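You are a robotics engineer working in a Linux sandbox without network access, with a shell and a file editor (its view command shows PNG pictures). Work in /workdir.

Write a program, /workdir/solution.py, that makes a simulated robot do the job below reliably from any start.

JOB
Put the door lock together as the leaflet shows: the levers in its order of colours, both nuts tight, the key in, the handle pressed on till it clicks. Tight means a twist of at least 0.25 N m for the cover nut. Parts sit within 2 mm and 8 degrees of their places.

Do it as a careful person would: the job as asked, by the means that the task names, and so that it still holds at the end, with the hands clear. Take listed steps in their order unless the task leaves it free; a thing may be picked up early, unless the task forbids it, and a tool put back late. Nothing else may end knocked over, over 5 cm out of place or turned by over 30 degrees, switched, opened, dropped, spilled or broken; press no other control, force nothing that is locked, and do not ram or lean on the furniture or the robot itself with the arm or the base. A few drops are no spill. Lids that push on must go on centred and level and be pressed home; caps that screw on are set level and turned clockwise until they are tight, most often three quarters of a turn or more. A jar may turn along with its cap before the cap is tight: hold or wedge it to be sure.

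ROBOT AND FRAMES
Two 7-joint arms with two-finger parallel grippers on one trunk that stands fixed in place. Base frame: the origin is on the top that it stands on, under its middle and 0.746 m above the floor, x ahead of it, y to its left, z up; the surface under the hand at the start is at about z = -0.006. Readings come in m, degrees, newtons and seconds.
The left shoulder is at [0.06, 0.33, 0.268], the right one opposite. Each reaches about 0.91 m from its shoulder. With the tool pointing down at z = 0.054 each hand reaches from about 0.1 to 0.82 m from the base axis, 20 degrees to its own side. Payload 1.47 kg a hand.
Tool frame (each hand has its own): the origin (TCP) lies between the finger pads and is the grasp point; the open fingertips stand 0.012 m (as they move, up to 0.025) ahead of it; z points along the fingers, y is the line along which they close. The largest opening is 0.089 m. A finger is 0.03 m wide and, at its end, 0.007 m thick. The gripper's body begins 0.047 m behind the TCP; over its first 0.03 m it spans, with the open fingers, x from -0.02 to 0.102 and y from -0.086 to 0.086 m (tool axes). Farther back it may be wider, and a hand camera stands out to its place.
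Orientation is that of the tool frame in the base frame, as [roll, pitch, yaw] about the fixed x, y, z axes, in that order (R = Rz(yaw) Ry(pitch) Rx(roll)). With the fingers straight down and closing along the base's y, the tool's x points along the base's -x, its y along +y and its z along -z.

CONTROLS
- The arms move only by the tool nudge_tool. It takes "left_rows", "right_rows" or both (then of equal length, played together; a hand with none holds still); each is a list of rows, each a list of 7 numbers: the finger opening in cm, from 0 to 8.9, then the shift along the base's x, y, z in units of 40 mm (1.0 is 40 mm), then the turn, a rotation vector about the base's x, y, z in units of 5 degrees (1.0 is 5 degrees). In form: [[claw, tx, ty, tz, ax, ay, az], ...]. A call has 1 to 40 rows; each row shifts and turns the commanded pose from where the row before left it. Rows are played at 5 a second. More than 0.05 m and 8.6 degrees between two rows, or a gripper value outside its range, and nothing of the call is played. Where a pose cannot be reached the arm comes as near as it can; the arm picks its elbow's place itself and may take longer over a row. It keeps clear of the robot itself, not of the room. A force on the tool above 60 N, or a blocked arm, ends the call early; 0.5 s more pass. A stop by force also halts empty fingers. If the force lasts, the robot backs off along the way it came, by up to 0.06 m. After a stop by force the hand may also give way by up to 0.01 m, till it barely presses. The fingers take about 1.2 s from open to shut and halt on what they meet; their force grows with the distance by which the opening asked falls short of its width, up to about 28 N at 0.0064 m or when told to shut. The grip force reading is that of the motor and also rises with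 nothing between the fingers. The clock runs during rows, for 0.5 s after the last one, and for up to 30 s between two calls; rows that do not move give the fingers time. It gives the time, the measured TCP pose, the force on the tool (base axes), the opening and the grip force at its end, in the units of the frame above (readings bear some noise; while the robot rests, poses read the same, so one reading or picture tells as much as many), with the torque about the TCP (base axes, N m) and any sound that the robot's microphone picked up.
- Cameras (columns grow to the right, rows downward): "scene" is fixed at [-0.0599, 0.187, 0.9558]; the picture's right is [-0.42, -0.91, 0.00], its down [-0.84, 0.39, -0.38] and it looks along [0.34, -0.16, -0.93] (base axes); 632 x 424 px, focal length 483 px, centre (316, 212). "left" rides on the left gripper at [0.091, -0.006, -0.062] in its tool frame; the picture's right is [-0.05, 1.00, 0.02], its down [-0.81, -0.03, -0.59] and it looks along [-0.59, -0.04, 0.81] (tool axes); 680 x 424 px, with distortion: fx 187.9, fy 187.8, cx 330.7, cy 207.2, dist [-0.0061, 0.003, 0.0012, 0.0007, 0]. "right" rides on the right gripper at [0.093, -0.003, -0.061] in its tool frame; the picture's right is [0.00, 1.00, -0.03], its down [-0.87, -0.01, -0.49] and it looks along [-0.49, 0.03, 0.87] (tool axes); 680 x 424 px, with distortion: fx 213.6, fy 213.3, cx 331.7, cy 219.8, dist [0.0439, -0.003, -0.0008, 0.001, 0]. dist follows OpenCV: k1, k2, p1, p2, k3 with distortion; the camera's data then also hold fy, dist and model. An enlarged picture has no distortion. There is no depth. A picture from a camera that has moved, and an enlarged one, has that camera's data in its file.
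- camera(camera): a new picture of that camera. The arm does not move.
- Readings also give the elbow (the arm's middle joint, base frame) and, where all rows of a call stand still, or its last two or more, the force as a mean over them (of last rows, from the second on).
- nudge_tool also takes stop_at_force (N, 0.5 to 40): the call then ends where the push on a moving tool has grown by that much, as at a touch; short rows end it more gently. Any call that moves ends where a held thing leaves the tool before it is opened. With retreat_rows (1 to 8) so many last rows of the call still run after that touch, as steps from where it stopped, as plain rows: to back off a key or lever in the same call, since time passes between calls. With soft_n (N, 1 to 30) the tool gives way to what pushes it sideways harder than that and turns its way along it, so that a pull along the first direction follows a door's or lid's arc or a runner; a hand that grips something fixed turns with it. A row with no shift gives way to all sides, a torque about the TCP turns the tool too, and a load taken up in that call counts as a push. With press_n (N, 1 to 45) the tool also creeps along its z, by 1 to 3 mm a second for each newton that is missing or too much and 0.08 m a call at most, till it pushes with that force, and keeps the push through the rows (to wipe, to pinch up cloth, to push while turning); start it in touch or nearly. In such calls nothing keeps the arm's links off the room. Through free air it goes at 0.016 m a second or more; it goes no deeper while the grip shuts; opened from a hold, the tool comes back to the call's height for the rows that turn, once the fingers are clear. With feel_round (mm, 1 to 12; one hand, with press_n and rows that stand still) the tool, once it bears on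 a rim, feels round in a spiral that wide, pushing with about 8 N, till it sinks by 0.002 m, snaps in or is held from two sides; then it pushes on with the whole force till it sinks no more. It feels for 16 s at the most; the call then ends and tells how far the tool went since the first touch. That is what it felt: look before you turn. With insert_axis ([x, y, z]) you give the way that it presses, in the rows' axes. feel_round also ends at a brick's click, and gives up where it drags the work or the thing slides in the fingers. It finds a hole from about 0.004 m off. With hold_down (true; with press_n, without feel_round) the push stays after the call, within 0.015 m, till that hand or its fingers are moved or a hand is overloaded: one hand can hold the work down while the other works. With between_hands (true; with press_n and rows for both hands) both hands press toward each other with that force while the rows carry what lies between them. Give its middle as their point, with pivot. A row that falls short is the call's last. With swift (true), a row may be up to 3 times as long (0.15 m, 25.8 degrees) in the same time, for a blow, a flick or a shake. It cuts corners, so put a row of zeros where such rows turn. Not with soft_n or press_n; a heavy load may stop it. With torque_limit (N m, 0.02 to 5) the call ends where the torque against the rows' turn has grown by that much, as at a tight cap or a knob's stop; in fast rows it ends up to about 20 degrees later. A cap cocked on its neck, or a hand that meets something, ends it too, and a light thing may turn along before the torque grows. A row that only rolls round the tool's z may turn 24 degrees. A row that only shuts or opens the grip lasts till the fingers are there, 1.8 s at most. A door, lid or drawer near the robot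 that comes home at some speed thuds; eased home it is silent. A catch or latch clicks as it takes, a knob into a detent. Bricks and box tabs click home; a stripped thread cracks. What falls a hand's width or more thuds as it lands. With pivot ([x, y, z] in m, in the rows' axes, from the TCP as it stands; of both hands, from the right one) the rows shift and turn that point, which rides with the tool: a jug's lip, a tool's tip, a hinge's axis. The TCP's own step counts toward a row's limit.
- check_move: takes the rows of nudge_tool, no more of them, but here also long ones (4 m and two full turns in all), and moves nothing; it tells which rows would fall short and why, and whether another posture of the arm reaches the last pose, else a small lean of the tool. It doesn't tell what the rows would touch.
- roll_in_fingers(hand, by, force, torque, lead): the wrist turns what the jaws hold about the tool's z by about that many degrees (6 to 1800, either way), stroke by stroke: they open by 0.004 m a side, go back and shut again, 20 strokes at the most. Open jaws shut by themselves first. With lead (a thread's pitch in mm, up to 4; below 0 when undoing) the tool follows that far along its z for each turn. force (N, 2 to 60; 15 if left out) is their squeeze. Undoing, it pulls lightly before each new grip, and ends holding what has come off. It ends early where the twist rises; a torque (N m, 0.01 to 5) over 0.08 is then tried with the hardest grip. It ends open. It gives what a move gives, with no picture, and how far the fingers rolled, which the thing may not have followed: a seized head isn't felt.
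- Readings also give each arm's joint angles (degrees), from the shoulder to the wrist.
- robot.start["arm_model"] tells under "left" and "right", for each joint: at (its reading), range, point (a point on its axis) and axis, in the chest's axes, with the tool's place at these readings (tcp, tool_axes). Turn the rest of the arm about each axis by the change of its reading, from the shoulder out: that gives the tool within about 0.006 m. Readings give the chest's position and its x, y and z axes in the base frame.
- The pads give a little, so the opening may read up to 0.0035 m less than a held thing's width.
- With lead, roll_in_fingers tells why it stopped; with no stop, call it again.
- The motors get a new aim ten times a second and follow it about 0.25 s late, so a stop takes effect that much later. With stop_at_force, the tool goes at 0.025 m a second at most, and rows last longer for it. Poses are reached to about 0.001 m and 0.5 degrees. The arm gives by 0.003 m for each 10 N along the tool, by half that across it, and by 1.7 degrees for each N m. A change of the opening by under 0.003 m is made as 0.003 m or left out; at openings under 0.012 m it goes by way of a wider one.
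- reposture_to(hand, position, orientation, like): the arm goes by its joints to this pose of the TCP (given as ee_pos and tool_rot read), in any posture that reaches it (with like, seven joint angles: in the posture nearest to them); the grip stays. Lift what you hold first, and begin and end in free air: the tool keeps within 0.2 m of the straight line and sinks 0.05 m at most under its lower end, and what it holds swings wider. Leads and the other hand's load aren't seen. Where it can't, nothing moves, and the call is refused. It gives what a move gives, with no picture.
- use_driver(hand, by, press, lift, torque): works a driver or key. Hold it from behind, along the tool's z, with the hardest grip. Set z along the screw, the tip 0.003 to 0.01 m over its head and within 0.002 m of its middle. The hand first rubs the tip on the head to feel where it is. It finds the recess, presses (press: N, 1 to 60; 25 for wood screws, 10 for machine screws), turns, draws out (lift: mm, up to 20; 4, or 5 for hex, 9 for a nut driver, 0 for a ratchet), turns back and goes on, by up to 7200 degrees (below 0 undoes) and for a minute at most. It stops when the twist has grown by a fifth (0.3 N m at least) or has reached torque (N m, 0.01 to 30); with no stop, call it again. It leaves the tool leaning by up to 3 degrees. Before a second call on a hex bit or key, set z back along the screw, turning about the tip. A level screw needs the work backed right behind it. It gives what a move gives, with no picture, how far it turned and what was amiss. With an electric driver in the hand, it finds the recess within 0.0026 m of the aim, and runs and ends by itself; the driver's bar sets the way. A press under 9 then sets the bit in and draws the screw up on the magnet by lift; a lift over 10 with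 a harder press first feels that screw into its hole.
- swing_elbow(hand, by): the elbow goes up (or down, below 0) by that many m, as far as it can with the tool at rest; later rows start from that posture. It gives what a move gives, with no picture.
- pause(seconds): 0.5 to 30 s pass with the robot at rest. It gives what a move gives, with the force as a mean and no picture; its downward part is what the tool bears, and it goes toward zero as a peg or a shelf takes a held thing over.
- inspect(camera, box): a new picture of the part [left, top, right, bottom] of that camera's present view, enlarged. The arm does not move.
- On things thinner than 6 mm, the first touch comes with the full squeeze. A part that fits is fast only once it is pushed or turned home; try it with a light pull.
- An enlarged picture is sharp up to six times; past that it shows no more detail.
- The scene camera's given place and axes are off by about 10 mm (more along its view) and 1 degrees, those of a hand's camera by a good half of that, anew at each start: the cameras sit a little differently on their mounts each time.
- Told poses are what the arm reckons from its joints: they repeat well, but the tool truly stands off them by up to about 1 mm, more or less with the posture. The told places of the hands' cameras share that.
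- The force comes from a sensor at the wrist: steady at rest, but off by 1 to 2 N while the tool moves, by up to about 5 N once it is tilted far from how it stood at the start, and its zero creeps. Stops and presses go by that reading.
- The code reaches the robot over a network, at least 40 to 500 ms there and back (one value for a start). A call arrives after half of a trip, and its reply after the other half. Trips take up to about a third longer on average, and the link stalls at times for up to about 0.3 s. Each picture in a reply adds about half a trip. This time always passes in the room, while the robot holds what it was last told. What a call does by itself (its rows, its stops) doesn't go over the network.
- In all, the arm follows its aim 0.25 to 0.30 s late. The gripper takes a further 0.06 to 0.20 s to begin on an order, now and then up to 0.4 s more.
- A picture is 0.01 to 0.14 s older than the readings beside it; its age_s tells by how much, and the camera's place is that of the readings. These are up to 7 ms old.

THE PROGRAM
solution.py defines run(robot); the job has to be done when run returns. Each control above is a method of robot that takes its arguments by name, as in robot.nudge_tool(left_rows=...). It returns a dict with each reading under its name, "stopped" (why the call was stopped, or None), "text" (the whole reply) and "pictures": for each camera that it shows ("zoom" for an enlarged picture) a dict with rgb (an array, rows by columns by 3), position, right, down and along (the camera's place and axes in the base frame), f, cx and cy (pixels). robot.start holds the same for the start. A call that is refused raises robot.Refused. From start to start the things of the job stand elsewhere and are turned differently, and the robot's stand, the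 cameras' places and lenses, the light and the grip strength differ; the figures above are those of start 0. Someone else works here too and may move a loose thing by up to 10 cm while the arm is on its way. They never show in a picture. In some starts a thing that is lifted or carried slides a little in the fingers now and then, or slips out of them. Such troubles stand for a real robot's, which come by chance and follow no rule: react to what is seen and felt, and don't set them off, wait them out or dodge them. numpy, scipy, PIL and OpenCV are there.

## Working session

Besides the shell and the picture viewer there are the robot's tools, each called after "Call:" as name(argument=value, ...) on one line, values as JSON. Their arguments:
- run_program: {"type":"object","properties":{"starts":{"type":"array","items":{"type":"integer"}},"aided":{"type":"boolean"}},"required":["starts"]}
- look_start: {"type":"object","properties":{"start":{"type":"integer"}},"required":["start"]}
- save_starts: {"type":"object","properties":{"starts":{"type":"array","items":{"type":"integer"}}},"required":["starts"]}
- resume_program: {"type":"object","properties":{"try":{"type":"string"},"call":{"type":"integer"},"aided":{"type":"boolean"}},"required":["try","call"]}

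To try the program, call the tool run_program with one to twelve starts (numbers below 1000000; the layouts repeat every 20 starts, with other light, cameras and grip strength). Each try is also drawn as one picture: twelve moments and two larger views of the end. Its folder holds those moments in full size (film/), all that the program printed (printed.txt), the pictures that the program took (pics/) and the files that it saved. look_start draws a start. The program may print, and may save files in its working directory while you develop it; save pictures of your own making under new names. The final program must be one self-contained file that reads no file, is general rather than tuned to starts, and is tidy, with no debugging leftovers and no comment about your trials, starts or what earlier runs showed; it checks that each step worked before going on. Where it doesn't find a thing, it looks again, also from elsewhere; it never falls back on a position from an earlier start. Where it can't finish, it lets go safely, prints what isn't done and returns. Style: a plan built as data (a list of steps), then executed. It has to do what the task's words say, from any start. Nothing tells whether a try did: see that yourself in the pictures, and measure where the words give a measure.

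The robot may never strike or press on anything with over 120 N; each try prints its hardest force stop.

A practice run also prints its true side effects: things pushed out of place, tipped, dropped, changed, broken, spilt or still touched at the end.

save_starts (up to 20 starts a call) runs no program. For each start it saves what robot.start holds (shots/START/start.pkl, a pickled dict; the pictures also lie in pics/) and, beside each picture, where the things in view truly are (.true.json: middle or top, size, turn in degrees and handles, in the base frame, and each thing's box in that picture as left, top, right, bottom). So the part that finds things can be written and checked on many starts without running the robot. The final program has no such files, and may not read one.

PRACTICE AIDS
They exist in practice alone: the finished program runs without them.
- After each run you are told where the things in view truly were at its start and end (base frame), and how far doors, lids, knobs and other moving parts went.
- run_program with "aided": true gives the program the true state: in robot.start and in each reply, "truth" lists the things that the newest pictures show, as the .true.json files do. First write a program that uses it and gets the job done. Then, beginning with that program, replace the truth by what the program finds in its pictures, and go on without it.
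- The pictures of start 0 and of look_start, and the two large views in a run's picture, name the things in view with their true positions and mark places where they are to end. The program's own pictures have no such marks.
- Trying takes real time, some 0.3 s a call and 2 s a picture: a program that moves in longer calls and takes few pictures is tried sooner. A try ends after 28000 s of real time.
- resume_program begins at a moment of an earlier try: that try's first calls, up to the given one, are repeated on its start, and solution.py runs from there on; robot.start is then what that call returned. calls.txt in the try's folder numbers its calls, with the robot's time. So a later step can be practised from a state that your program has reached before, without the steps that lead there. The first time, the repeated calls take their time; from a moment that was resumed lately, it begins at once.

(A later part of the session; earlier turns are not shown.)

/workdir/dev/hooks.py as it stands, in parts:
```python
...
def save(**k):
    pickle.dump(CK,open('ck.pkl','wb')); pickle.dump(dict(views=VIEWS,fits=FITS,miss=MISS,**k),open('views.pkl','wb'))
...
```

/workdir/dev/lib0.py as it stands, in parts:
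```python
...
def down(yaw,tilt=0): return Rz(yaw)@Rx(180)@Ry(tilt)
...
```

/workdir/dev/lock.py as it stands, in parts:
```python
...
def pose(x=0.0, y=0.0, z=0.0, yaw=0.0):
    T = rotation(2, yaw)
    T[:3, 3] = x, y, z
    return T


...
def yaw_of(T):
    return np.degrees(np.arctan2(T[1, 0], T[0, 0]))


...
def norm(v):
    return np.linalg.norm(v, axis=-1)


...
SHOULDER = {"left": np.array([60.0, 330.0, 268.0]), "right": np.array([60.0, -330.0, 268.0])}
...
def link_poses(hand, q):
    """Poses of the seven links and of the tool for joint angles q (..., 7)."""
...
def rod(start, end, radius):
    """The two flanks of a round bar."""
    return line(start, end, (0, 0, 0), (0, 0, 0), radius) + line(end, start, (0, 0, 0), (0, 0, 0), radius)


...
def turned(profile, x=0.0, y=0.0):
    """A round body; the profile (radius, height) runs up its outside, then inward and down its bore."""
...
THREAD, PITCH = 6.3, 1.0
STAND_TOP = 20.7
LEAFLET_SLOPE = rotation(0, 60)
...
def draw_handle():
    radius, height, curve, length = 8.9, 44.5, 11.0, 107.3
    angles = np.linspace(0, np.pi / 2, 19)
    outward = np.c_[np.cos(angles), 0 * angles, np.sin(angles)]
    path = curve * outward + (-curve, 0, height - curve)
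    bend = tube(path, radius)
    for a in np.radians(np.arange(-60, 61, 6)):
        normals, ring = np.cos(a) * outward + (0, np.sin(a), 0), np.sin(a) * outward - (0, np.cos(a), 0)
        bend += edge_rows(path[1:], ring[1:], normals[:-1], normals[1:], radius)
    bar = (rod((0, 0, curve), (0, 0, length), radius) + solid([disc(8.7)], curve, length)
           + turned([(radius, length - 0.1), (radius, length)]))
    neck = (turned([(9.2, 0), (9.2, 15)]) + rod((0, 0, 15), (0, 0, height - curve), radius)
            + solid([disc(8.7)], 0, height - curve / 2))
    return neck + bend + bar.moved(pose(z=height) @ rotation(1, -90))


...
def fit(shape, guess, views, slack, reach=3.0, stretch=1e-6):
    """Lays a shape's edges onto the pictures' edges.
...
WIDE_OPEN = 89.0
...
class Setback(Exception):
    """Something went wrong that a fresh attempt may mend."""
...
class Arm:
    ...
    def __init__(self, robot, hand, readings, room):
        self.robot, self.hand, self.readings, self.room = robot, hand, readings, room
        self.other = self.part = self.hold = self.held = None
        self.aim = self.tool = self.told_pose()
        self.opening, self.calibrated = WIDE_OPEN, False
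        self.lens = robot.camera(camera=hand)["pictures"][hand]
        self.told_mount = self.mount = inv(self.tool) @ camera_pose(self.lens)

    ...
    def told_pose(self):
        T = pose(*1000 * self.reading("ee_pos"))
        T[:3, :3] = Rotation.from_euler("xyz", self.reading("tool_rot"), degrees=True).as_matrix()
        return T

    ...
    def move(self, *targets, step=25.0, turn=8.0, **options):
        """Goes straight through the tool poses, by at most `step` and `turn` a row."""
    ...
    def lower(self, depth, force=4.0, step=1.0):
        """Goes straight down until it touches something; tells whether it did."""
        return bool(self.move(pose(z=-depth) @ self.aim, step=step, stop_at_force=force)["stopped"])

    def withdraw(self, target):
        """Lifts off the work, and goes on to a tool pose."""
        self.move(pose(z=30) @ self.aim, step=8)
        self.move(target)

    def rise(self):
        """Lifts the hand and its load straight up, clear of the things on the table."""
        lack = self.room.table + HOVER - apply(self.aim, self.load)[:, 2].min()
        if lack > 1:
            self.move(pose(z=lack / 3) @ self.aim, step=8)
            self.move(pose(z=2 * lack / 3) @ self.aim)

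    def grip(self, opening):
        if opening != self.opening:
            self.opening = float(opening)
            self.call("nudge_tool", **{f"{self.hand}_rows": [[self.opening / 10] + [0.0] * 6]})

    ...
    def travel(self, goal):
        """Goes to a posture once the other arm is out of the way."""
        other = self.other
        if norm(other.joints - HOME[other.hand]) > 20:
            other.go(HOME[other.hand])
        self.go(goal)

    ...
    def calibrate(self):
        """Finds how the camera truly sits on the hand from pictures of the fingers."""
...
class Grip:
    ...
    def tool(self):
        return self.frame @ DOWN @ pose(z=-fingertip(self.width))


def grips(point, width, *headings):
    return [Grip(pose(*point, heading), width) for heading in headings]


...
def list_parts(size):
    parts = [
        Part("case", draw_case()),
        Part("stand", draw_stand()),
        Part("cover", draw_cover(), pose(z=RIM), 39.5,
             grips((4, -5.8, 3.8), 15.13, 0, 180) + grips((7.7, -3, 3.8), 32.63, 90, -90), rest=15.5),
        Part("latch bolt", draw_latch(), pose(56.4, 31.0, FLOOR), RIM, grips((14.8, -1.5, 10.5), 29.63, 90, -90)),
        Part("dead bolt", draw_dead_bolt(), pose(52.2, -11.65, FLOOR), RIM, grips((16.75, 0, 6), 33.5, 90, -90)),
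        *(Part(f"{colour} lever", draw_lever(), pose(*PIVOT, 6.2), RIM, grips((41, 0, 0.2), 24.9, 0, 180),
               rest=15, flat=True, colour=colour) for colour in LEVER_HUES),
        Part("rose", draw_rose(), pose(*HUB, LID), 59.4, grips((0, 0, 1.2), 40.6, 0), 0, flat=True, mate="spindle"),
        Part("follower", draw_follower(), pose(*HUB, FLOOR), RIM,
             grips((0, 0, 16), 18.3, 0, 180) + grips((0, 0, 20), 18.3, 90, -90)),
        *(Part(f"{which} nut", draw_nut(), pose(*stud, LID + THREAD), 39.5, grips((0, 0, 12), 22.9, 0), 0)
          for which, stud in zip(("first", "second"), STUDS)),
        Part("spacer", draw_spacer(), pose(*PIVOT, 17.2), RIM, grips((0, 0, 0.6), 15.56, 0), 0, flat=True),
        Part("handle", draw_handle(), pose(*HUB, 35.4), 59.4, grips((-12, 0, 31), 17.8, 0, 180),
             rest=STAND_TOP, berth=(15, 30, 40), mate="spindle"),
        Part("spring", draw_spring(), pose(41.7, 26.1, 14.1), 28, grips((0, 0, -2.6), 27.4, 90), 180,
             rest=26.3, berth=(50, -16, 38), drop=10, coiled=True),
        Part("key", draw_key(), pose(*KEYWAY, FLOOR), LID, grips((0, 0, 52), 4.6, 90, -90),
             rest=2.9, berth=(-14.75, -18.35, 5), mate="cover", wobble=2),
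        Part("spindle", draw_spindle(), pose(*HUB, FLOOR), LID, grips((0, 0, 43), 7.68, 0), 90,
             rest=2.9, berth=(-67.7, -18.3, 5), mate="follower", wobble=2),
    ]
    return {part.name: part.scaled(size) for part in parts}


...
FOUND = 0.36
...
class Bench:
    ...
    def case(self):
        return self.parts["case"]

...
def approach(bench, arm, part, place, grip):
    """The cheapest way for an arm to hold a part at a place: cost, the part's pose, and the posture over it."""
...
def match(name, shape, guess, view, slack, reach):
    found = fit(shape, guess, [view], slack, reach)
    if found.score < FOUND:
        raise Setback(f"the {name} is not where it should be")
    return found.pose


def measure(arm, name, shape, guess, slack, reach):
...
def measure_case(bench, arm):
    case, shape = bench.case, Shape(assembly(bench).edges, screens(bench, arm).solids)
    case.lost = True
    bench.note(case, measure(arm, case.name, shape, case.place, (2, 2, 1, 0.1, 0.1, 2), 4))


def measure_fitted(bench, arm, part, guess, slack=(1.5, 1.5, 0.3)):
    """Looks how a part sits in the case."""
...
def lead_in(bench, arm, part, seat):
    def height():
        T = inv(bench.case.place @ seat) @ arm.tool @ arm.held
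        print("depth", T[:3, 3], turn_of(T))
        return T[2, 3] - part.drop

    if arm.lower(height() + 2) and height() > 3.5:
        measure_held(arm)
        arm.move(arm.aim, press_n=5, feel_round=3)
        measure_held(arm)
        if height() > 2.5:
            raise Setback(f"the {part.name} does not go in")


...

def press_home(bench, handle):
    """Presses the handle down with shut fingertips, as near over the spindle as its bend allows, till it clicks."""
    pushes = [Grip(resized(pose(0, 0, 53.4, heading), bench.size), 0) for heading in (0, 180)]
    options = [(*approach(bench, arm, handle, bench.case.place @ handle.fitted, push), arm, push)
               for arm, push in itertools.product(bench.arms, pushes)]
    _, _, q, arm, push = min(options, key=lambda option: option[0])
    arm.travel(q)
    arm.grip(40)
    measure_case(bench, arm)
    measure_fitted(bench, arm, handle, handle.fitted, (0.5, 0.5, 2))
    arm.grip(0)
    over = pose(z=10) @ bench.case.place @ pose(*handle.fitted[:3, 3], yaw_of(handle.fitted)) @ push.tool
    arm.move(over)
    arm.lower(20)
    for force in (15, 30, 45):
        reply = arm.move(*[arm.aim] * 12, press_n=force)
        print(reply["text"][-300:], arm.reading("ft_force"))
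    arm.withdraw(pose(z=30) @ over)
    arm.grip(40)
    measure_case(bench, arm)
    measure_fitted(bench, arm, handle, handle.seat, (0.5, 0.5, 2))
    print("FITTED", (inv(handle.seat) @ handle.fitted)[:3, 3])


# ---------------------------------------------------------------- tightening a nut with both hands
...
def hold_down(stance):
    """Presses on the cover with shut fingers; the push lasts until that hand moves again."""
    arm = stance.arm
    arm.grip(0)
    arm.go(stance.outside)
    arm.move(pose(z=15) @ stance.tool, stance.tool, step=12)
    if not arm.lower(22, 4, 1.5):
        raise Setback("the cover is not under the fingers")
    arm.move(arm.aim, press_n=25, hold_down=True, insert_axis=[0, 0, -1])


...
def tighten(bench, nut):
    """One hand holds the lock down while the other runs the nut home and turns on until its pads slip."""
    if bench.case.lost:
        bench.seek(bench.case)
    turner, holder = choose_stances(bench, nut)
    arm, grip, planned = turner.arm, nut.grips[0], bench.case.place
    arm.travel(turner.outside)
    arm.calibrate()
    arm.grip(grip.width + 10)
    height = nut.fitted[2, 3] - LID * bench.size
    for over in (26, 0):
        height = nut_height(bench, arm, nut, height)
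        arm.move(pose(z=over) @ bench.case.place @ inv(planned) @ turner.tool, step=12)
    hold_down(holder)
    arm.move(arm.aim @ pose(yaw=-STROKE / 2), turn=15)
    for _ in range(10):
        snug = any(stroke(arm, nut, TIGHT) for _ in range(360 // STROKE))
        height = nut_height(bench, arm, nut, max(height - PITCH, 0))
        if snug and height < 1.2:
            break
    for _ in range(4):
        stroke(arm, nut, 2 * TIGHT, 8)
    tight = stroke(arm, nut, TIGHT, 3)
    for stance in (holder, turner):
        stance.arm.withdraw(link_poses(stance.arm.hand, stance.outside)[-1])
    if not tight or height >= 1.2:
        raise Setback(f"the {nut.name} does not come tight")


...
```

View /workdir/dev/a.png

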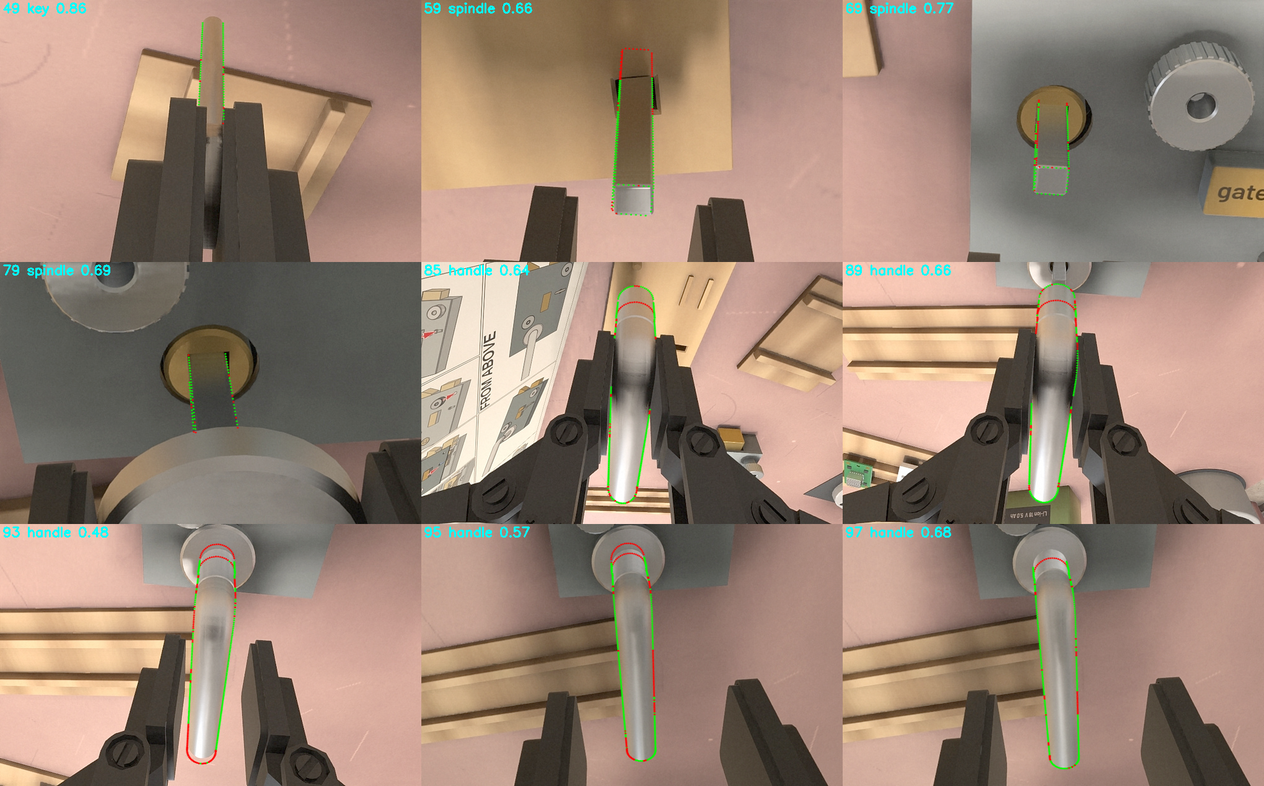

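```bash
cd /workdir
python3 - <<'P'
s=open('src/55_arm.py').read()
i=s.index("    def withdraw(");j=s.index("    def rise(")
s=s[:i]+'''    def press(self, force, rows=1, **options):
        """Pushes straight down."""
        self.pressing = True
        self.move(*[self.aim] * rows, press_n=force, insert_axis=[0, 0, -1], **options)

    def lift_off(self):
        """Ends a push; the arm has sprung under it, so the tool only follows after a while."""
        start = self.tool[2, 3]
        for _ in range(8):
            if self.pressing:
                self.move(pose(z=15) @ self.aim, step=5)
                self.pressing = self.tool[2, 3] < start + 10

'''+s[j:]
s=s.replace('''        lack = self.room.table''','''        self.lift_off()
        lack = self.room.table''')
s=s.replace("self.opening, self.calibrated = WIDE_OPEN, False","self.opening, self.calibrated, self.pressing, self.clicked = WIDE_OPEN, False, False, False")
s=s.replace('''        self.tool = self.told_pose()
        return reply''','''        self.tool = self.told_pose()
        self.clicked |= any(sound in str(reply.get("heard")) for sound in ("snap", "click"))
        return reply''')
open('src/55_arm.py','w').write(s)
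s=open('src/75_nuts.py').read()
s=s.replace("arm.move(arm.aim, press_n=25, hold_down=True, insert_axis=[0, 0, -1])","arm.press(25, 8, hold_down=True)")
s=s.replace('''        stance.arm.withdraw(link_poses(stance.arm.hand, stance.outside)[-1])
''','''        stance.arm.lift_off()
        stance.arm.move(link_poses(stance.arm.hand, stance.outside)[-1])
    measure_case(bench, arm)
''')
open('src/75_nuts.py','w').write(s)
s=open('src/70_steps.py').read()
s=s.replace("arm.move(arm.aim, press_n=5, feel_round=3)","arm.press(5, feel_round=3)")
i=s.index("def press_home")
s=s[:i]+'''def press_home(bench, handle):
    """Presses the handle down with shut fingertips, over the spindle, till it clicks. The nearer arm is the stiffer."""
    place, options = bench.case.place @ handle.fitted, []
    for arm, push in itertools.product(bench.arms, grips((0, 0, HANDLE_TOP * bench.size), 0, 0, 180)):
        cost, _, q = approach(bench, arm, handle, place, push)
        options.append((cost + (norm(place[:3, 3] - SHOULDER[arm.hand]) / 250) ** 2, q, arm, push))
    _, q, arm, push = min(options, key=lambda option: option[0])
    arm.travel(q)
    arm.calibrate()
    arm.grip(40)
    measure_case(bench, arm)
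    measure_fitted(bench, arm, handle, handle.fitted, (0.5, 0.5, 2))
    arm.grip(0)
    arm.move(bench.case.place @ pose(*handle.fitted[:2, 3], handle.seat[2, 3] + 12, yaw_of(handle.fitted)) @ push.tool)
    if not arm.lower(20):
        raise Setback("the handle is not under the fingers")
    for force in (15, 30, 45):
        arm.press(force, 15)
        if arm.clicked or arm.other.clicked:
            break
    arm.rise()
    if not (arm.clicked or arm.other.clicked):
        raise Setback("the handle does not click")
'''
s=s.replace('''    if arm.lower(height() + 2) and''','''    arm.clicked = arm.other.clicked = False
    if arm.lower(height() + 2) and''')
s=s.replace('''    found = fit(shape, guess, [view], slack, reach)
    if found.score < FOUND:
''','''    found = fit(shape, guess, [view], slack, reach)
    if found.score < 0.55:
        rough = fit(shape, guess, [view], 3 * np.array(slack), 3 * reach)
        found = max(found, fit(shape, rough.pose, [view], slack, reach), key=lambda f: f.score)
    if found.score < FOUND:
''')
open('src/70_steps.py','w').write(s)
s=open('src/35_drawings.py').read()
s=s.replace("STAND_TOP = 20.7","STAND_TOP, HANDLE_TOP = 20.7, 53.4")
s=s.replace('''    neck = (turned([(9.2, 0), (9.2, 15)]) + rod((0, 0, 15), (0, 0, height - curve), radius)
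''','''    neck = (turned([(9.2, 0), (9.2, 20)]) + rod((0, 0, 20), (0, 0, height - curve), radius)
''')
open('src/35_drawings.py','w').write(s)
s=open('src/60_parts.py').read()
s=s.replace('berth=(15, 30, 40), mate="spindle"','berth=(15, 30, 40), mate="spindle", wobble=1.5')
open('src/60_parts.py','w').write(s)
P
./build.sh
cat > dev/full.py <<'E'
import sys; sys.path.insert(0,'/workdir/dev')
import hooks
import lock as K
hooks.STATE['echo']=False
def run(robot):
    try: K.run(robot)
    finally: hooks.save(truth=robot.start.get('truth'))
E
cp dev/full.py solution.py
```

```text
(no output)
```

Call:
run_program(starts=[40,41,42,43], aided=true)

```text
start 40: the program ran to its end; ended at 316 s after 261 calls; force stops 0; side effects: none; picture: runs/028_start40/film.png
truly, at the start (base frame, m): lock case middle [0.247, -0.013, 0.013], turned -49.0 degrees; red lock lever middle [0.373, 0.19, 0.01], turned -72.0 degrees; yellow lock lever middle [0.258, 0.173, 0.01], turned -81.0 degrees; green lock lever middle [0.206, 0.162, 0.01], turned 96.0 degrees; blue lock lever middle [0.318, 0.18, 0.01], turned 99.0 degrees; latch bolt middle [0.42, -0.04, 0.003], turned -91.0 degrees; dead bolt middle [0.377, 0.021, 0.003], turned -95.0 degrees; brass follower middle [0.431, 0.264, 0.006], turned -16.0 degrees; nylon spacer middle [0.153, 0.32, -0.004], turned -78.0 degrees; handle rose middle [0.31, 0.282, -0.003], turned -111.0 degrees; lock cover middle [0.171, -0.208, 0.015], turned -6.0 degrees; square spindle middle [0.399, -0.151, 0.025], turned 152.0 degrees; door key middle [0.386, -0.202, 0.033], turned -114.0 degrees; coil spring middle [0.367, -0.272, 0.02], turned 76.0 degrees; cover nut middle [0.402, 0.367, 0.003], turned 113.0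 degrees; cover nut middle [0.106, 0.223, 0.003], turned 124.0 degrees
truly, at the end (base frame, m): lock case middle [0.25, -0.014, 0.013], turned -48.0 degrees; red lock lever middle [0.25, -0.031, 0.002], turned -49.0 degrees; yellow lock lever middle [0.25, -0.031, 0.005], turned -49.0 degrees; green lock lever middle [0.25, -0.031, 0.007], turned -49.0 degrees; blue lock lever middle [0.249, -0.03, 0.01], turned -48.0 degrees; latch bolt middle [0.281, -0.003, 0.006], turned -49.0 degrees; dead bolt middle [0.262, -0.046, 0.006], turned -49.0 degrees; brass follower middle [0.228, 0.034, 0.009], turned -49.0 degrees; nylon spacer middle [0.153, 0.32, -0.004], turned -78.0 degrees; handle rose middle [0.31, 0.282, -0.003], turned -111.0 degrees; lock cover middle [0.171, -0.208, 0.015], turned -6.0 degrees; square spindle middle [0.399, -0.153, 0.025], turned 152.0 degrees; door key middle [0.385, -0.203, 0.033], turned -114.0 degrees; coil spring middle [0.296, -0.029, 0.008], turned -48.0 degrees; cover nut middle [0.402, 0.367, 0.003], turned 113.0 degrees; cover nut middle [0.106, 0.223, 0.003], turned 124.0 degrees

start 41: the program ran to its end; ended at 421 s after 343 calls; force stops 0; side effects: none; picture: runs/028_start41/film.png
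truly, at the start (base frame, m): lock case middle [0.3, 0.01, 0.012], turned -106.0 degrees; red lock lever middle [0.323, 0.159, 0.008], turned -100.0 degrees; yellow lock lever middle [0.272, 0.17, 0.008], turned -103.0 degrees; green lock lever middle [0.432, 0.132, 0.008], turned -103.0 degrees; blue lock lever middle [0.373, 0.147, 0.008], turned -105.0 degrees; latch bolt middle [0.458, -0.082, 0.002], turned 88.0 degrees; dead bolt middle [0.389, -0.059, 0.002], turned 83.0 degrees; brass follower middle [0.17, 0.148, 0.004], turned -108.0 degrees; nylon spacer middle [0.327, 0.227, -0.005], turned -83.0 degrees; handle rose middle [0.355, 0.271, -0.004], turned -92.0 degrees; lock cover middle [0.206, -0.293, 0.014], turned 4.0 degrees; square spindle middle [0.359, -0.192, 0.024], turned 170.0 degrees; door key middle [0.362, -0.245, 0.032], turned -92.0 degrees; coil spring middle [0.386, -0.298, 0.019], turned 92.0 degrees; cover nut middle [0.46, 0.239, 0.002], turned 116.0 degrees; cover nut middle [0.553, 0.122, 0.002], turned 79.0 degrees
truly, at the end (base frame, m): lock case middle [0.298, 0.011, 0.012], turned -107.0 degrees; red lock lever middle [0.284, 0.002, 0.0], turned -107.0 degrees; yellow lock lever middle [0.284, 0.002, 0.003], turned -107.0 degrees; green lock lever middle [0.283, 0.002, 0.006], turned -107.0 degrees; blue lock lever middle [0.283, 0.001, 0.009], turned -107.0 degrees; latch bolt middle [0.325, -0.01, 0.004], turned -107.0 degrees; dead bolt middle [0.278, -0.017, 0.005], turned -107.0 degrees; brass follower middle [0.328, 0.055, 0.007], turned -108.0 degrees; nylon spacer middle [0.29, 0.024, 0.013], turned -40.0 degrees; handle rose middle [0.355, 0.271, -0.004], turned -92.0 degrees; lock cover middle [0.195, -0.293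, 0.014], turned 15.0 degrees; square spindle middle [0.359, -0.192, 0.024], turned 170.0 degrees; door key middle [0.362, -0.245, 0.032], turned -92.0 degrees; coil spring middle [0.312, -0.037, 0.006], turned -108.0 degrees; cover nut middle [0.46, 0.239, 0.002], turned 116.0 degrees; cover nut middle [0.553, 0.122, 0.002], turned 79.0 degrees

start 42: the program ran to its end; ended at 426 s after 293 calls; force stops 0; side effects: lock spacer is still touched; picture: runs/028_start42/film.png
truly, at the start (base frame, m): lock case middle [0.248, -0.436, 0.02], turned -108.0 degrees; red lock lever middle [0.251, -0.197, 0.017], turned 102.0 degrees; yellow lock lever middle [0.372, -0.221, 0.017], turned 69.0 degrees; green lock lever middle [0.309, -0.21, 0.017], turned 79.0 degrees; blue lock lever middle [0.191, -0.193, 0.017], turned 78.0 degrees; latch bolt middle [0.345, -0.453, 0.009], turned -107.0 degrees; dead bolt middle [0.425, -0.469, 0.01], turned -92.0 degrees; brass follower middle [0.428, -0.271, 0.012], turned 164.0 degrees; nylon spacer middle [0.282, -0.133, 0.002], turned -109.0 degrees; handle rose middle [0.334, -0.116, 0.004], turned -85.0 degrees; lock cover middle [0.176, -0.666, 0.023], turned 49.0 degrees; square spindle middle [0.38, -0.597, 0.032], turned 85.0 degrees; door key middle [0.377, -0.65, 0.04], turned -93.0 degrees; coil spring middle [0.373, -0.713, 0.027], turned -93.0 degrees; cover nut middle [0.409, -0.128, 0.009], turned 138.0 degrees; cover nut middle [0.203, -0.067, 0.009], turned 115.0 degrees
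truly, at the end (base frame, m): lock case middle [0.248, -0.436, 0.02], turned -108.0 degrees; yellow lock lever middle [0.233, -0.445, 0.011], turned -108.0 degrees; green lock lever middle [0.233, -0.445, 0.014], turned -108.0 degrees; blue lock lever middle [0.233, -0.445, 0.017], turned -108.0 degrees; latch bolt middle [0.274, -0.458, 0.012], turned -108.0 degrees; dead bolt middle [0.227, -0.464, 0.012], turned -109.0 degrees; brass follower middle [0.278, -0.393, 0.015], turned -108.0 degrees; nylon spacer middle [0.5, -0.215, 0.318], turned -109.0 degrees; handle rose middle [0.334, -0.116, 0.004], turned -85.0 degrees; lock cover middle [0.176, -0.666, 0.023], turned 49.0 degrees; square spindle middle [0.38, -0.598, 0.032], turned 85.0 degrees; coil spring middle [0.26, -0.485, 0.014], turned -110.0 degrees; cover nut middle [0.409, -0.128, 0.009], turned 138.0 degrees; cover nut middle [0.203, -0.067, 0.009], turned 115.0 degrees; door lock leaflet middle [0.594, -0.436, 0.141], turned -93.0 degrees; lever rest middle [0.279, -0.207, 0.008], turned -97.0 degrees

start 43: the program ran to its end; ended at 409 s after 330 calls; force stops 0; side effects: none; picture: runs/028_start43/film.png
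truly, at the start (base frame, m): lock case middle [0.287, 0.021, 0.019], turned -106.0 degrees; red lock lever middle [0.245, 0.171, 0.016], turned -85.0 degrees; yellow lock lever middle [0.362, 0.173, 0.016], turned -77.0 degrees; green lock lever middle [0.311, 0.171, 0.016], turned 84.0 degrees; blue lock lever middle [0.425, 0.175, 0.016], turned 79.0 degrees; latch bolt middle [0.384, 0.026, 0.009], turned -94.0 degrees; dead bolt middle [0.464, 0.042, 0.009], turned -80.0 degrees; brass follower middle [0.216, 0.301, 0.012], turned -81.0 degrees; nylon spacer middle [0.327, 0.271, 0.002], turned -84.0 degrees; handle rose middle [0.324, 0.34, 0.003], turned -129.0 degrees; lock cover middle [0.16, -0.185, 0.021], turned -160.0 degrees; square spindle middle [0.366, -0.187, 0.031], turned -26.0 degrees; door key middle [0.354, -0.239, 0.04], turned -103.0 degrees; coil spring middle [0.326, -0.291, 0.026], turned 73.0 degrees; cover nut middle [0.48, 0.323, 0.009], turned 88.0 degrees; cover nut middle [0.499, 0.191, 0.009], turned 98.0 degrees
truly, at the end (base frame, m): lock case middle [0.288, 0.02, 0.019], turned -106.0 degrees; red lock lever middle [0.274, 0.011, 0.008], turned -106.0 degrees; yellow lock lever middle [0.274, 0.011, 0.011], turned -106.0 degrees; green lock lever middle [0.273, 0.011, 0.013], turned -106.0 degrees; blue lock lever middle [0.274, 0.011, 0.016], turned -106.0 degrees; latch bolt middle [0.315, 0.0, 0.012], turned -105.0 degrees; dead bolt middle [0.268, -0.008, 0.012], turned -106.0 degrees; brass follower middle [0.317, 0.066, 0.015], turned -103.0 degrees; nylon spacer middle [0.279, 0.032, 0.021], turned -114.0 degrees; handle rose middle [0.324, 0.34, 0.003], turned -129.0 degrees; lock cover middle [0.16, -0.185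, 0.021], turned -160.0 degrees; square spindle middle [0.366, -0.187, 0.031], turned -26.0 degrees; door key middle [0.354, -0.239, 0.04], turned -103.0 degrees; coil spring middle [0.302, -0.027, 0.014], turned 74.0 degrees; cover nut middle [0.48, 0.323, 0.009], turned 88.0 degrees; cover nut middle [0.499, 0.191, 0.009], turned 98.0 degrees
```

```bash
cd /workdir; cat > dev/sum.sh <<'E'
#!/bin/bash
# sum.sh RUN: setbacks, sounds, slips per start
for d in /workdir/runs/$1*; do echo "--- $(basename $d)"; awk '/^== /{tag=$0; sub(/ cpu.*/,"",tag)} /Trying|Stopped|heard|left the tool|feel_round|REFUSED|GAVE/{if(tag!=last){print tag; last=tag}; l=$0; if(l==prev){n++} else {print substr(l,1,'${2:-170}')}; prev=l}' $d/log.txt; done
E
chmod +x dev/sum.sh; dev/sum.sh 028
```

```text
--- 028_start40
== set_in green lever call 207
   #229 t282 r nudge [260.4 -45.   30.9] g23.2 F [-0.8  3.5  2.8] {'press_n': 5, 'insert_axis': [0, 0, -1], 'feel_round': 3} the right tool went since the first touch: [0
== set_in spacer call 261
PRINT Trying again: no hand can bring the spacer to its seat.
PRINT Stopped: no hand can bring the spacer to its seat. Not done: set_in spacer, set_in cover, set_in first nut, tighten first nut, set_in second nut, tighten second nut
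--- 028_start41
== set_in latch bolt call 50
   #60 t89 l nudge [460.7 -22.5  62.2] g0.0 F [-0.1 -0.1 -0.1]  stopped in row 5 (left hand): the held thing left the tool; the commanded pose is now the measured one
PRINT Trying again: the left hand did not get there: stopped in row 5 (left hand): the held thing left the tool; the commanded pose is now the measured one.
   #79 t109 l nudge [467.7 -22.8 127.3] g0.0 F [-0.1  0.1 -0.4]  stopped in row 3 (left hand): the held thing left the tool; the commanded pose is now the measured one
PRINT Trying again: the left hand did not get there: stopped in row 3 (left hand): the held thing left the tool; the commanded pose is now the measured one.
== set_in cover call 316
   #330 t408 l nudge [ 213.4 -296.4  120.7] g0.0 F [-0.1  0.1 -0.3]  stopped in row 3 (left hand): the held thing left the tool; the commanded pose is now the measured on
PRINT Trying again: the left hand did not get there: stopped in row 3 (left hand): the held thing left the tool; the commanded pose is now the measured one.
   #340 REFUSED the robot refused reposture_to: it found no way there; nothing moved
PRINT Trying again: the robot refused reposture_to: it found no way there; nothing moved.
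   #341 REFUSED the robot refused reposture_to: it found no way there; nothing moved
PRINT Trying again: the robot refused reposture_to: it found no way there; nothing moved.
   #342 REFUSED the robot refused reposture_to: it found no way there; nothing moved
PRINT Trying again: the robot refused reposture_to: it found no way there; nothing moved.
   #343 REFUSED the robot refused reposture_to: it found no way there; nothing moved
PRINT Stopped: the robot refused reposture_to: it found no way there; nothing moved. Not done: set_in cover, set_in first nut, tighten first nut, set_in second nut, tight
--- 028_start42
== set_in latch bolt call 56
PRINT Trying again: the latch bolt is not where it should be.
== set_in spring call 125
PRINT Trying again: the spring is not where it should be.
== set_in spacer call 274
   #289 REFUSED the robot refused reposture_to: it found no way there; nothing moved
PRINT Trying again: the robot refused reposture_to: it found no way there; nothing moved.
   #290 REFUSED the robot refused reposture_to: it found no way there; nothing moved
PRINT Trying again: the robot refused reposture_to: it found no way there; nothing moved.
   #291 REFUSED the robot refused reposture_to: it found no way there; nothing moved
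PRINT Trying again: the robot refused reposture_to: it found no way there; nothing moved.
   #292 REFUSED the robot refused reposture_to: it found no way there; nothing moved
PRINT Trying again: the robot refused reposture_to: it found no way there; nothing moved.
   #293 REFUSED the robot refused reposture_to: it found no way there; nothing moved
PRINT Stopped: the robot refused reposture_to: it found no way there; nothing moved. Not done: set_in spacer, set_in cover, set_in first nut, tighten first nut, set_in se
--- 028_start43
== set_in latch bolt call 47
PRINT Trying again: the latch bolt is not where it should be.
== set_in spring call 112
PRINT Trying again: the spring is not where it should be.
== set_in cover call 320
   #326 REFUSED the robot refused reposture_to: it found no way there; nothing moved
PRINT Trying again: the robot refused reposture_to: it found no way there; nothing moved.
   #327 REFUSED the robot refused reposture_to: it found no way there; nothing moved
PRINT Trying again: the robot refused reposture_to: it found no way there; nothing moved.
   #328 REFUSED the robot refused reposture_to: it found no way there; nothing moved
PRINT Trying again: the robot refused reposture_to: it found no way there; nothing moved.
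   #329 REFUSED the robot refused reposture_to: it found no way there; nothing moved
PRINT Trying again: the robot refused reposture_to: it found no way there; nothing moved.
   #330 REFUSED the robot refused reposture_to: it found no way there; nothing moved
PRINT Stopped: the robot refused reposture_to: it found no way there; nothing moved. Not done: set_in cover, set_in first nut, tighten first nut, set_in second nut, tight
```

```bash
cd /workdir && sed -n '/== set_in latch/,/== set_in follower/p' runs/028_start41/log.txt | cut -c1-170; sed -n '/== set_in cover/,$p' runs/028_start41/log.txt | cut -c1-170 | head -24; grep -B3 "Trying again: the \(latch\|spring\)" runs/028_start4[23]/log.txt | cut -c22-190
```

```text
== set_in latch bolt call 50 cpu 36
   #51 t79 l repos [462.5 -22.3 132.4] g88.8 F [-0.1  0.1 -0.3] [-24.  19. -19. 110.   8.  52. 136.] cl139  
   #52 t81 l nudge [462.5 -22.  132.9] g41.9 F [-0.1 -0.1 -0.3]  
      fit4 v30 latch bolt: 0.68 seen 225 [-0.49  1.1   0.78] [ 0.09  0.23 -0.14] 
   #54 t83 l nudge [461.5 -23.   51.7] g41.9 F [ 0.1 -0.1  0. ]  
      fit5 v31 latch bolt: 0.69 seen 228 [0.45 0.14 0.15] [-0.06 -0.06  0.09] 
   #56 t84 l nudge [461.1 -22.4  40. ] g41.9 F [-0.2  0.1 -0.2]  
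   #57 t85 l nudge [460.9 -22.4  28.7] g41.9 F [0.2 0.1 0. ] {'stop_at_force': 5} 
   #58 t87 l nudge [460.8 -22.4  28.9] g30.1 F [-0.1 -0.1  0.3]  
      fit6 v32 latch bolt: 0.70 seen 224 [-0.3  -0.09 -0.21] [-0.16  0.58  0.2 ] 
   #60 t89 l nudge [460.7 -22.5  62.2] g0.0 F [-0.1 -0.1 -0.1]  stopped in row 5 (left hand): the held thing left the tool; the commanded pose is now the measured one
PRINT Trying again: the left hand did not get there: stopped in row 5 (left hand): the held thing left the tool; the commanded pose is now the measured one.
   #61 t90 l nudge [461.  -22.7  81.2] g0.0 F [-0.1  0.  -0.3]  
   #62 t91 l nudge [460.4 -22.7 117.8] g0.0 F [0.1 0.  0. ]  
   #63 t92 l repos [493.7 -44.1 197.1] g0.0 F [ 0.1  0.3 -0.6] [-14.  20. -20. 103. -27.  57. 103.] cl90  
   #64 t95 l nudge [493.8 -44.3 196.5] g88.8 F [ 0.1  0.2 -0.4]  
   cand latch bolt 0.81(467,-38,84) 0.44(516,-170,73) 0.40(548,-58,73) 0.37(573,27,73) 0.36(364,38,73)
   #69 t99 l repos [469.5 -23.9 132.6] g88.8 F [-0.2  0.  -0.1] [-26.  20. -16. 108.   7.  53. 140.] cl134  
   #70 t100 l nudge [469.4 -24.  132.7] g41.3 F [0. 0. 0.]  
      fit7 v37 latch bolt: 0.69 seen 225 [0.12 1.35 0.56] [0.06 0.18 0.07] 
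   #72 t102 l nudge [468.6 -23.6  51.5] g41.3 F [ 0.  -0.1 -0.3]  
      fit8 v38 latch bolt: 0.68 seen 228 [ 0.31  0.29 -0.09] [-0.07 -0.07  0.11] 
   #74 t103 l nudge [467.9 -23.3  40.6] g41.3 F [ 0.1  0.1 -0.4]  
   #75 t104 l nudge [467.8 -23.4  28.8] g41.3 F [0.  0.  0.1] {'stop_at_force': 5} 
   #76 t106 l nudge [467.8 -23.3  28.7] g30.1 F [ 0.3 -0.4 -0.1]  
      fit9 v39 latch bolt: 0.70 seen 224 [-0.54 -0.07 -0.22] [-0.18  0.68  0.33] 
   #78 t108 l nudge [467.6 -23.2  62.1] g30.1 F [ 0.   0.1 -2. ]  
   #79 t109 l nudge [467.7 -22.8 127.3] g0.0 F [-0.1  0.1 -0.4]  stopped in row 3 (left hand): the held thing left the tool; the commanded pose is now the measured one
PRINT Trying again: the left hand did not get there: stopped in row 3 (left hand): the held thing left the tool; the commanded pose is now the measured one.
   #80 t111 l repos [497.6 -44.1 196.3] g0.0 F [ 0.2  0.3 -0.5] [-16.  20. -18. 102. -27.  58. 104.] cl85  
   #81 t113 l nudge [497.7 -44.3 196.7] g88.8 F [-0.1  0.1 -0.5]  
   cand latch bolt 0.80(483,-42,70) 0.56(485,-37,70) 0.53(480,-50,70) 0.44(516,-170,73) 0.37(364,37,72)
   #86 t118 l repos [296.4 350.6 594.1] g88.8 F [ 0.2 -0.4 -0.3] [  5. -20.   0.  70.   0. 130.  -0.] cl143  
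   #87 t121 r repos [489.6 -29.3 132.1] g88.8 F [ 0.8 -0.7 -0.2] [  29.   16.    6.  113.   -2.   51. -124.] cl120  
   #88 t123 r nudge [489.5 -29.  132.4] g41.6 F [0.7 0.1 0.2]  
      fit10 v44 latch bolt: 0.74 seen 226 [0.06 1.2  0.12] [0.11 0.05 0.1 ] 
   #90 t125 r nudge [488.7 -28.3  51.7] g41.6 F [0.3 0.1 0.8]  
      fit11 v45 latch bolt: 0.75 seen 230 [0.24 0.23 0.03] [-0.   -0.2   0.12] 
   #92 t126 r nudge [488.7 -28.3  39.7] g41.6 F [0.6 0.  0.3]  
   #93 t127 r nudge [488.2 -28.5  28.2] g41.6 F [ 0.5 -0.1  0.2] {'stop_at_force': 5} 
   #94 t129 r nudge [487.6 -28.   28.4] g30.1 F [ 0.2 -0.1  0.3]  
      fit12 v46 latch bolt: 0.74 seen 226 [-0.15 -0.1   0.08] [-0.03  0.52  0.18] 
   #96 t131 r nudge [488.3 -28.3  61.9] g30.1 F [ 0.2  0.  -1.3]  
   #97 t132 r nudge [487.6 -28.3 127.4] g30.1 F [ 0.3 -0.4 -1.6]  
      fit13 v47 latch bolt: 0.74 seen 226 [0.08 0.05 0.05] [-0.03 -0.21  0.09] 
PRINT held [ 0.05 -0.2   0.11] [-0.31 -0.06  0.28]
   #99 t137 r repos [307.8 -67.2 132.5] g30.1 F [ 0.4 -0.3 -1.4] [ 34. -13.  13. 147.   4.  46.  60.] cl96  
      fit14 v48 latch bolt: 0.79 seen 225 [ 0.05 -0.01  0.05] [-0.05 -0.38  0.01] 
      fit15 v49 case: 0.75 seen 1171 [-0.42 -0.39  0.18] [0.08 0.05 0.06] 
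   #102 t138 r nudge [307.6 -66.3  67.4] g30.1 F [ 0.5 -0.5 -1.2]  
      fit16 v50 latch bolt: 0.76 seen 225 [ 0.05 -0.01  0.04] [-0.03 -0.13  0.02] 
      fit17 v51 case: 0.74 seen 950 [ 0.48  0.05 -0.16] [ 0.05  0.06 -0.04] 
   #105 t140 r nudge [307.2 -67.   55.2] g30.1 F [ 0.6 -0.1 -1.4]  
PRINT depth [ 0.14 -0.44 25.21] [ 0.18 -0.15  0.33]
   #106 t146 r nudge [307.7 -66.8  31.6] g30.1 F [ 0.8 -0.2 -1.2] {'stop_at_force': 4.0} stopped in row 27 (right hand) TOUCH
PRINT depth [-0.15 -0.07  1.61] [ 0.18 -0.15  0.33]
   #107 t147 r nudge [307.6 -66.9  31.5] g34.7 F [ 0.5 -0.2  0.4]  
   #108 t149 r nudge [307.7 -66.9  60.3] g34.7 F [ 0.5 -0.3  0.2]  
   #109 t150 r nudge [307.1 -66.9 118. ] g34.7 F [0.9 0.  0.6]  
      fit18 v52 case: 0.74 seen 1417 [-0.51 -1.02 -0.24] [ 0.03  0.01 -0.42] 
      fit19 v53 latch bolt: 0.73 seen 166 [-0.64  0.36  0.19] [0.04 0.14 0.  ] 
PRINT FITTED latch bolt [-0.66  0.37  0.08] [0.04 0.14 0.  ]
== set_in follower call 111 cpu 41
== set_in cover call 316 cpu 47
   #317 t391 r repos [273.5  16.3 143.8] g20.3 F [ 0.4 -0.6  0.1] [ 97.  -6. -40. 136.   1.  49.  43.] cl121  
   #318 t395 r repos [ 220.4 -331.4  578.1] g20.3 F [ 0.5 -0.5 -0.2] [-38. -35.  20.  80.  -0. 135.   1.] cl143  
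   #319 t396 l repos [381.8 242.6 551.6] g38.4 F [-0.4  0.1 -0.7] [-12. -11.  -4.  72.   3. 119.   1.] cl143  
   #320 t398 l repos [ 213.5 -296.   124.7] g38.4 F [-0.7  0.2 -1. ] [-66.  41. -15.  77.  12.  64.   4.] cl17  
   #321 t399 l nudge [ 214.  -296.   125.6] g44.5 F [-0.5  0.1 -0.7]  
      fit100 v134 cover: 0.81 seen 371 [-0.97 -0.06 -0.41] [-0.17 -0.14  0.02] 
   #323 t401 l nudge [ 213.5 -296.3   60.5] g44.8 F [-0.3  0.3 -0.5]  
      fit101 v135 cover: 0.84 seen 331 [-0.34  0.13 -0.48] [ 0.01 -0.03 -0.03] 
   #325 t402 l nudge [ 213.1 -296.1   47.4] g44.5 F [-0.4  0.  -0.6]  
   #326 t404 l nudge [ 213.1 -296.1   36.3] g44.5 F [-0.2  0.1 -0.8] {'stop_at_force': 5} 
   #327 t405 l nudge [ 213.1 -296.    36.2] g33.3 F [-0.1  0.  -0.6]  
      fit102 v136 cover: 0.84 seen 299 [-0.08 -0.03 -0.21] [-0.05 -0.18  0.15] 
   #329 t407 l nudge [ 212.3 -295.2   62.4] g33.3 F [-1.1 -0.5 -7. ]  
   #330 t408 l nudge [ 213.4 -296.4  120.7] g0.0 F [-0.1  0.1 -0.3]  stopped in row 3 (left hand): the held thing left the tool; the commanded pose is now the measured on
PRINT Trying again: the left hand did not get there: stopped in row 3 (left hand): the held thing left the tool; the commanded pose is now the measured one.
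   #331 t409 l repos [ 245.6 -259.6  167.4] g0.0 F [-0.6  0.3 -0.6] [-53.  38. -30.  78.  23.  73.   3.] cl24  
   #332 t411 l repos [ 195.3 -248.7  376. ] g0.0 F [-0.2  0.  -1.2] [-49.  15. -25.  81. -12.  74.  53.] cl43  
   #333 t412 l repos [ 241.6 -256.7  196.9] g0.0 F [-0.5  0.3 -0.8] [-48.  18. -22. 108. -24.  36.  71.] cl42  
   #334 t414 l nudge [ 241.6 -256.5  196.4] g88.8 F [-0.5  0.2 -0.9]  
   cand cover 0.89(195,-293,14) 0.44(199,-292,14) 0.44(195,-293,-165) 0.38(186,-295,14) 0.35(198,-304,-165)
   #339 t420 l repos [ 241.5 -256.3  196. ] g88.8 F [-0.4  0.5 -0.9] [-49.  18. -21. 108. -24.  36.  -4.] cl46  
   #340 REFUSED the robot refused reposture_to: it found no way there; nothing moved
PRINT Trying again: the robot refused reposture_to: it found no way there; nothing moved.
txt-      fit7 v35 latch bolt: 0.25 seen 232 [ 0.12 -1.12  0.54] [ 0.03 -0.12 -0.87] 
txt-      fit8 v35 latch bolt: 0.28 seen 233 [ 1.07 -2.17 -0.11] [ 0.24 -0.25 -1.19] 
txt-      fit9 v35 latch bolt: 0.29 seen 234 [-0.01 -0.09 -0.08] [ 0.02 -0.01 -0.03] 
txt:PRINT Trying again: the latch bolt is not where it should be.

txt-      fit32 v62 spring: 0.04 seen 334 [-0.06 -0.67  0.  ] [-0.   -0.    0.01] 
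txt-      fit33 v62 spring: 0.04 seen 309 [-1.09 -2.5   0.14] [-0.02 -0.05  0.04] 
txt-      fit34 v62 spring: 0.04 seen 308 [-0.08 -0.02  0.01] [-0. -0.  0.] 
txt:PRINT Trying again: the spring is not where it should be.

txt-      fit5 v31 latch bolt: 0.12 seen 227 [ 0.02 -0.18 -0.01] [ 0.01 -0.01  0.22] 
txt-      fit6 v31 latch bolt: 0.17 seen 227 [-2.85  2.49  0.22] [-0.05  0.45 -0.23] 
txt-      fit7 v31 latch bolt: 0.18 seen 227 [ 0.01  0.29 -0.08] [-0.    0.04  0.14] 
txt:PRINT Trying again: the latch bolt is not where it should be.

txt-      fit29 v57 spring: 0.31 seen 334 [-0.04 -0.28 -0.12] [ 0.   -0.03 -0.09] 
txt-      fit30 v57 spring: 0.31 seen 334 [-1.56 -0.52 -0.73] [-0.   -0.26 -0.45] 
txt-      fit31 v57 spring: 0.32 seen 334 [-0.   -0.01 -0.04] [-0.   -0.02 -0.05] 
txt:PRINT Trying again: the spring is not where it should be.

txt-      fit33 v63 spring: 0.29 seen 334 [-1.43 -0.46 -0.1 ] [ 0.   -0.02 -0.13] 
txt-      fit34 v63 spring: 0.30 seen 333 [-0.06 -1.65 -1.06] [-0.01 -0.32  0.33] 
txt-      fit35 v63 spring: 0.32 seen 335 [ 0.01 -0.27 -0.18] [-0.   -0.04  0.06] 
txt:PRINT Trying again: the spring is not where it should be.

txt-      fit42 v70 spring: 0.07 seen 305 [ 0.01 -1.61 -0.03] [ 0.02  0.   -0.  ] 
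txt-      fit43 v70 spring: 0.07 seen 304 [-0.57 -1.7   0.12] [ 0.07 -0.03  0.03] 
txt-      fit44 v70 spring: 0.07 seen 303 [-0.12 -0.05  0.  ] [-0.   -0.    0.01] 
txt:PRINT Trying again: the spring is not where it should be.
```

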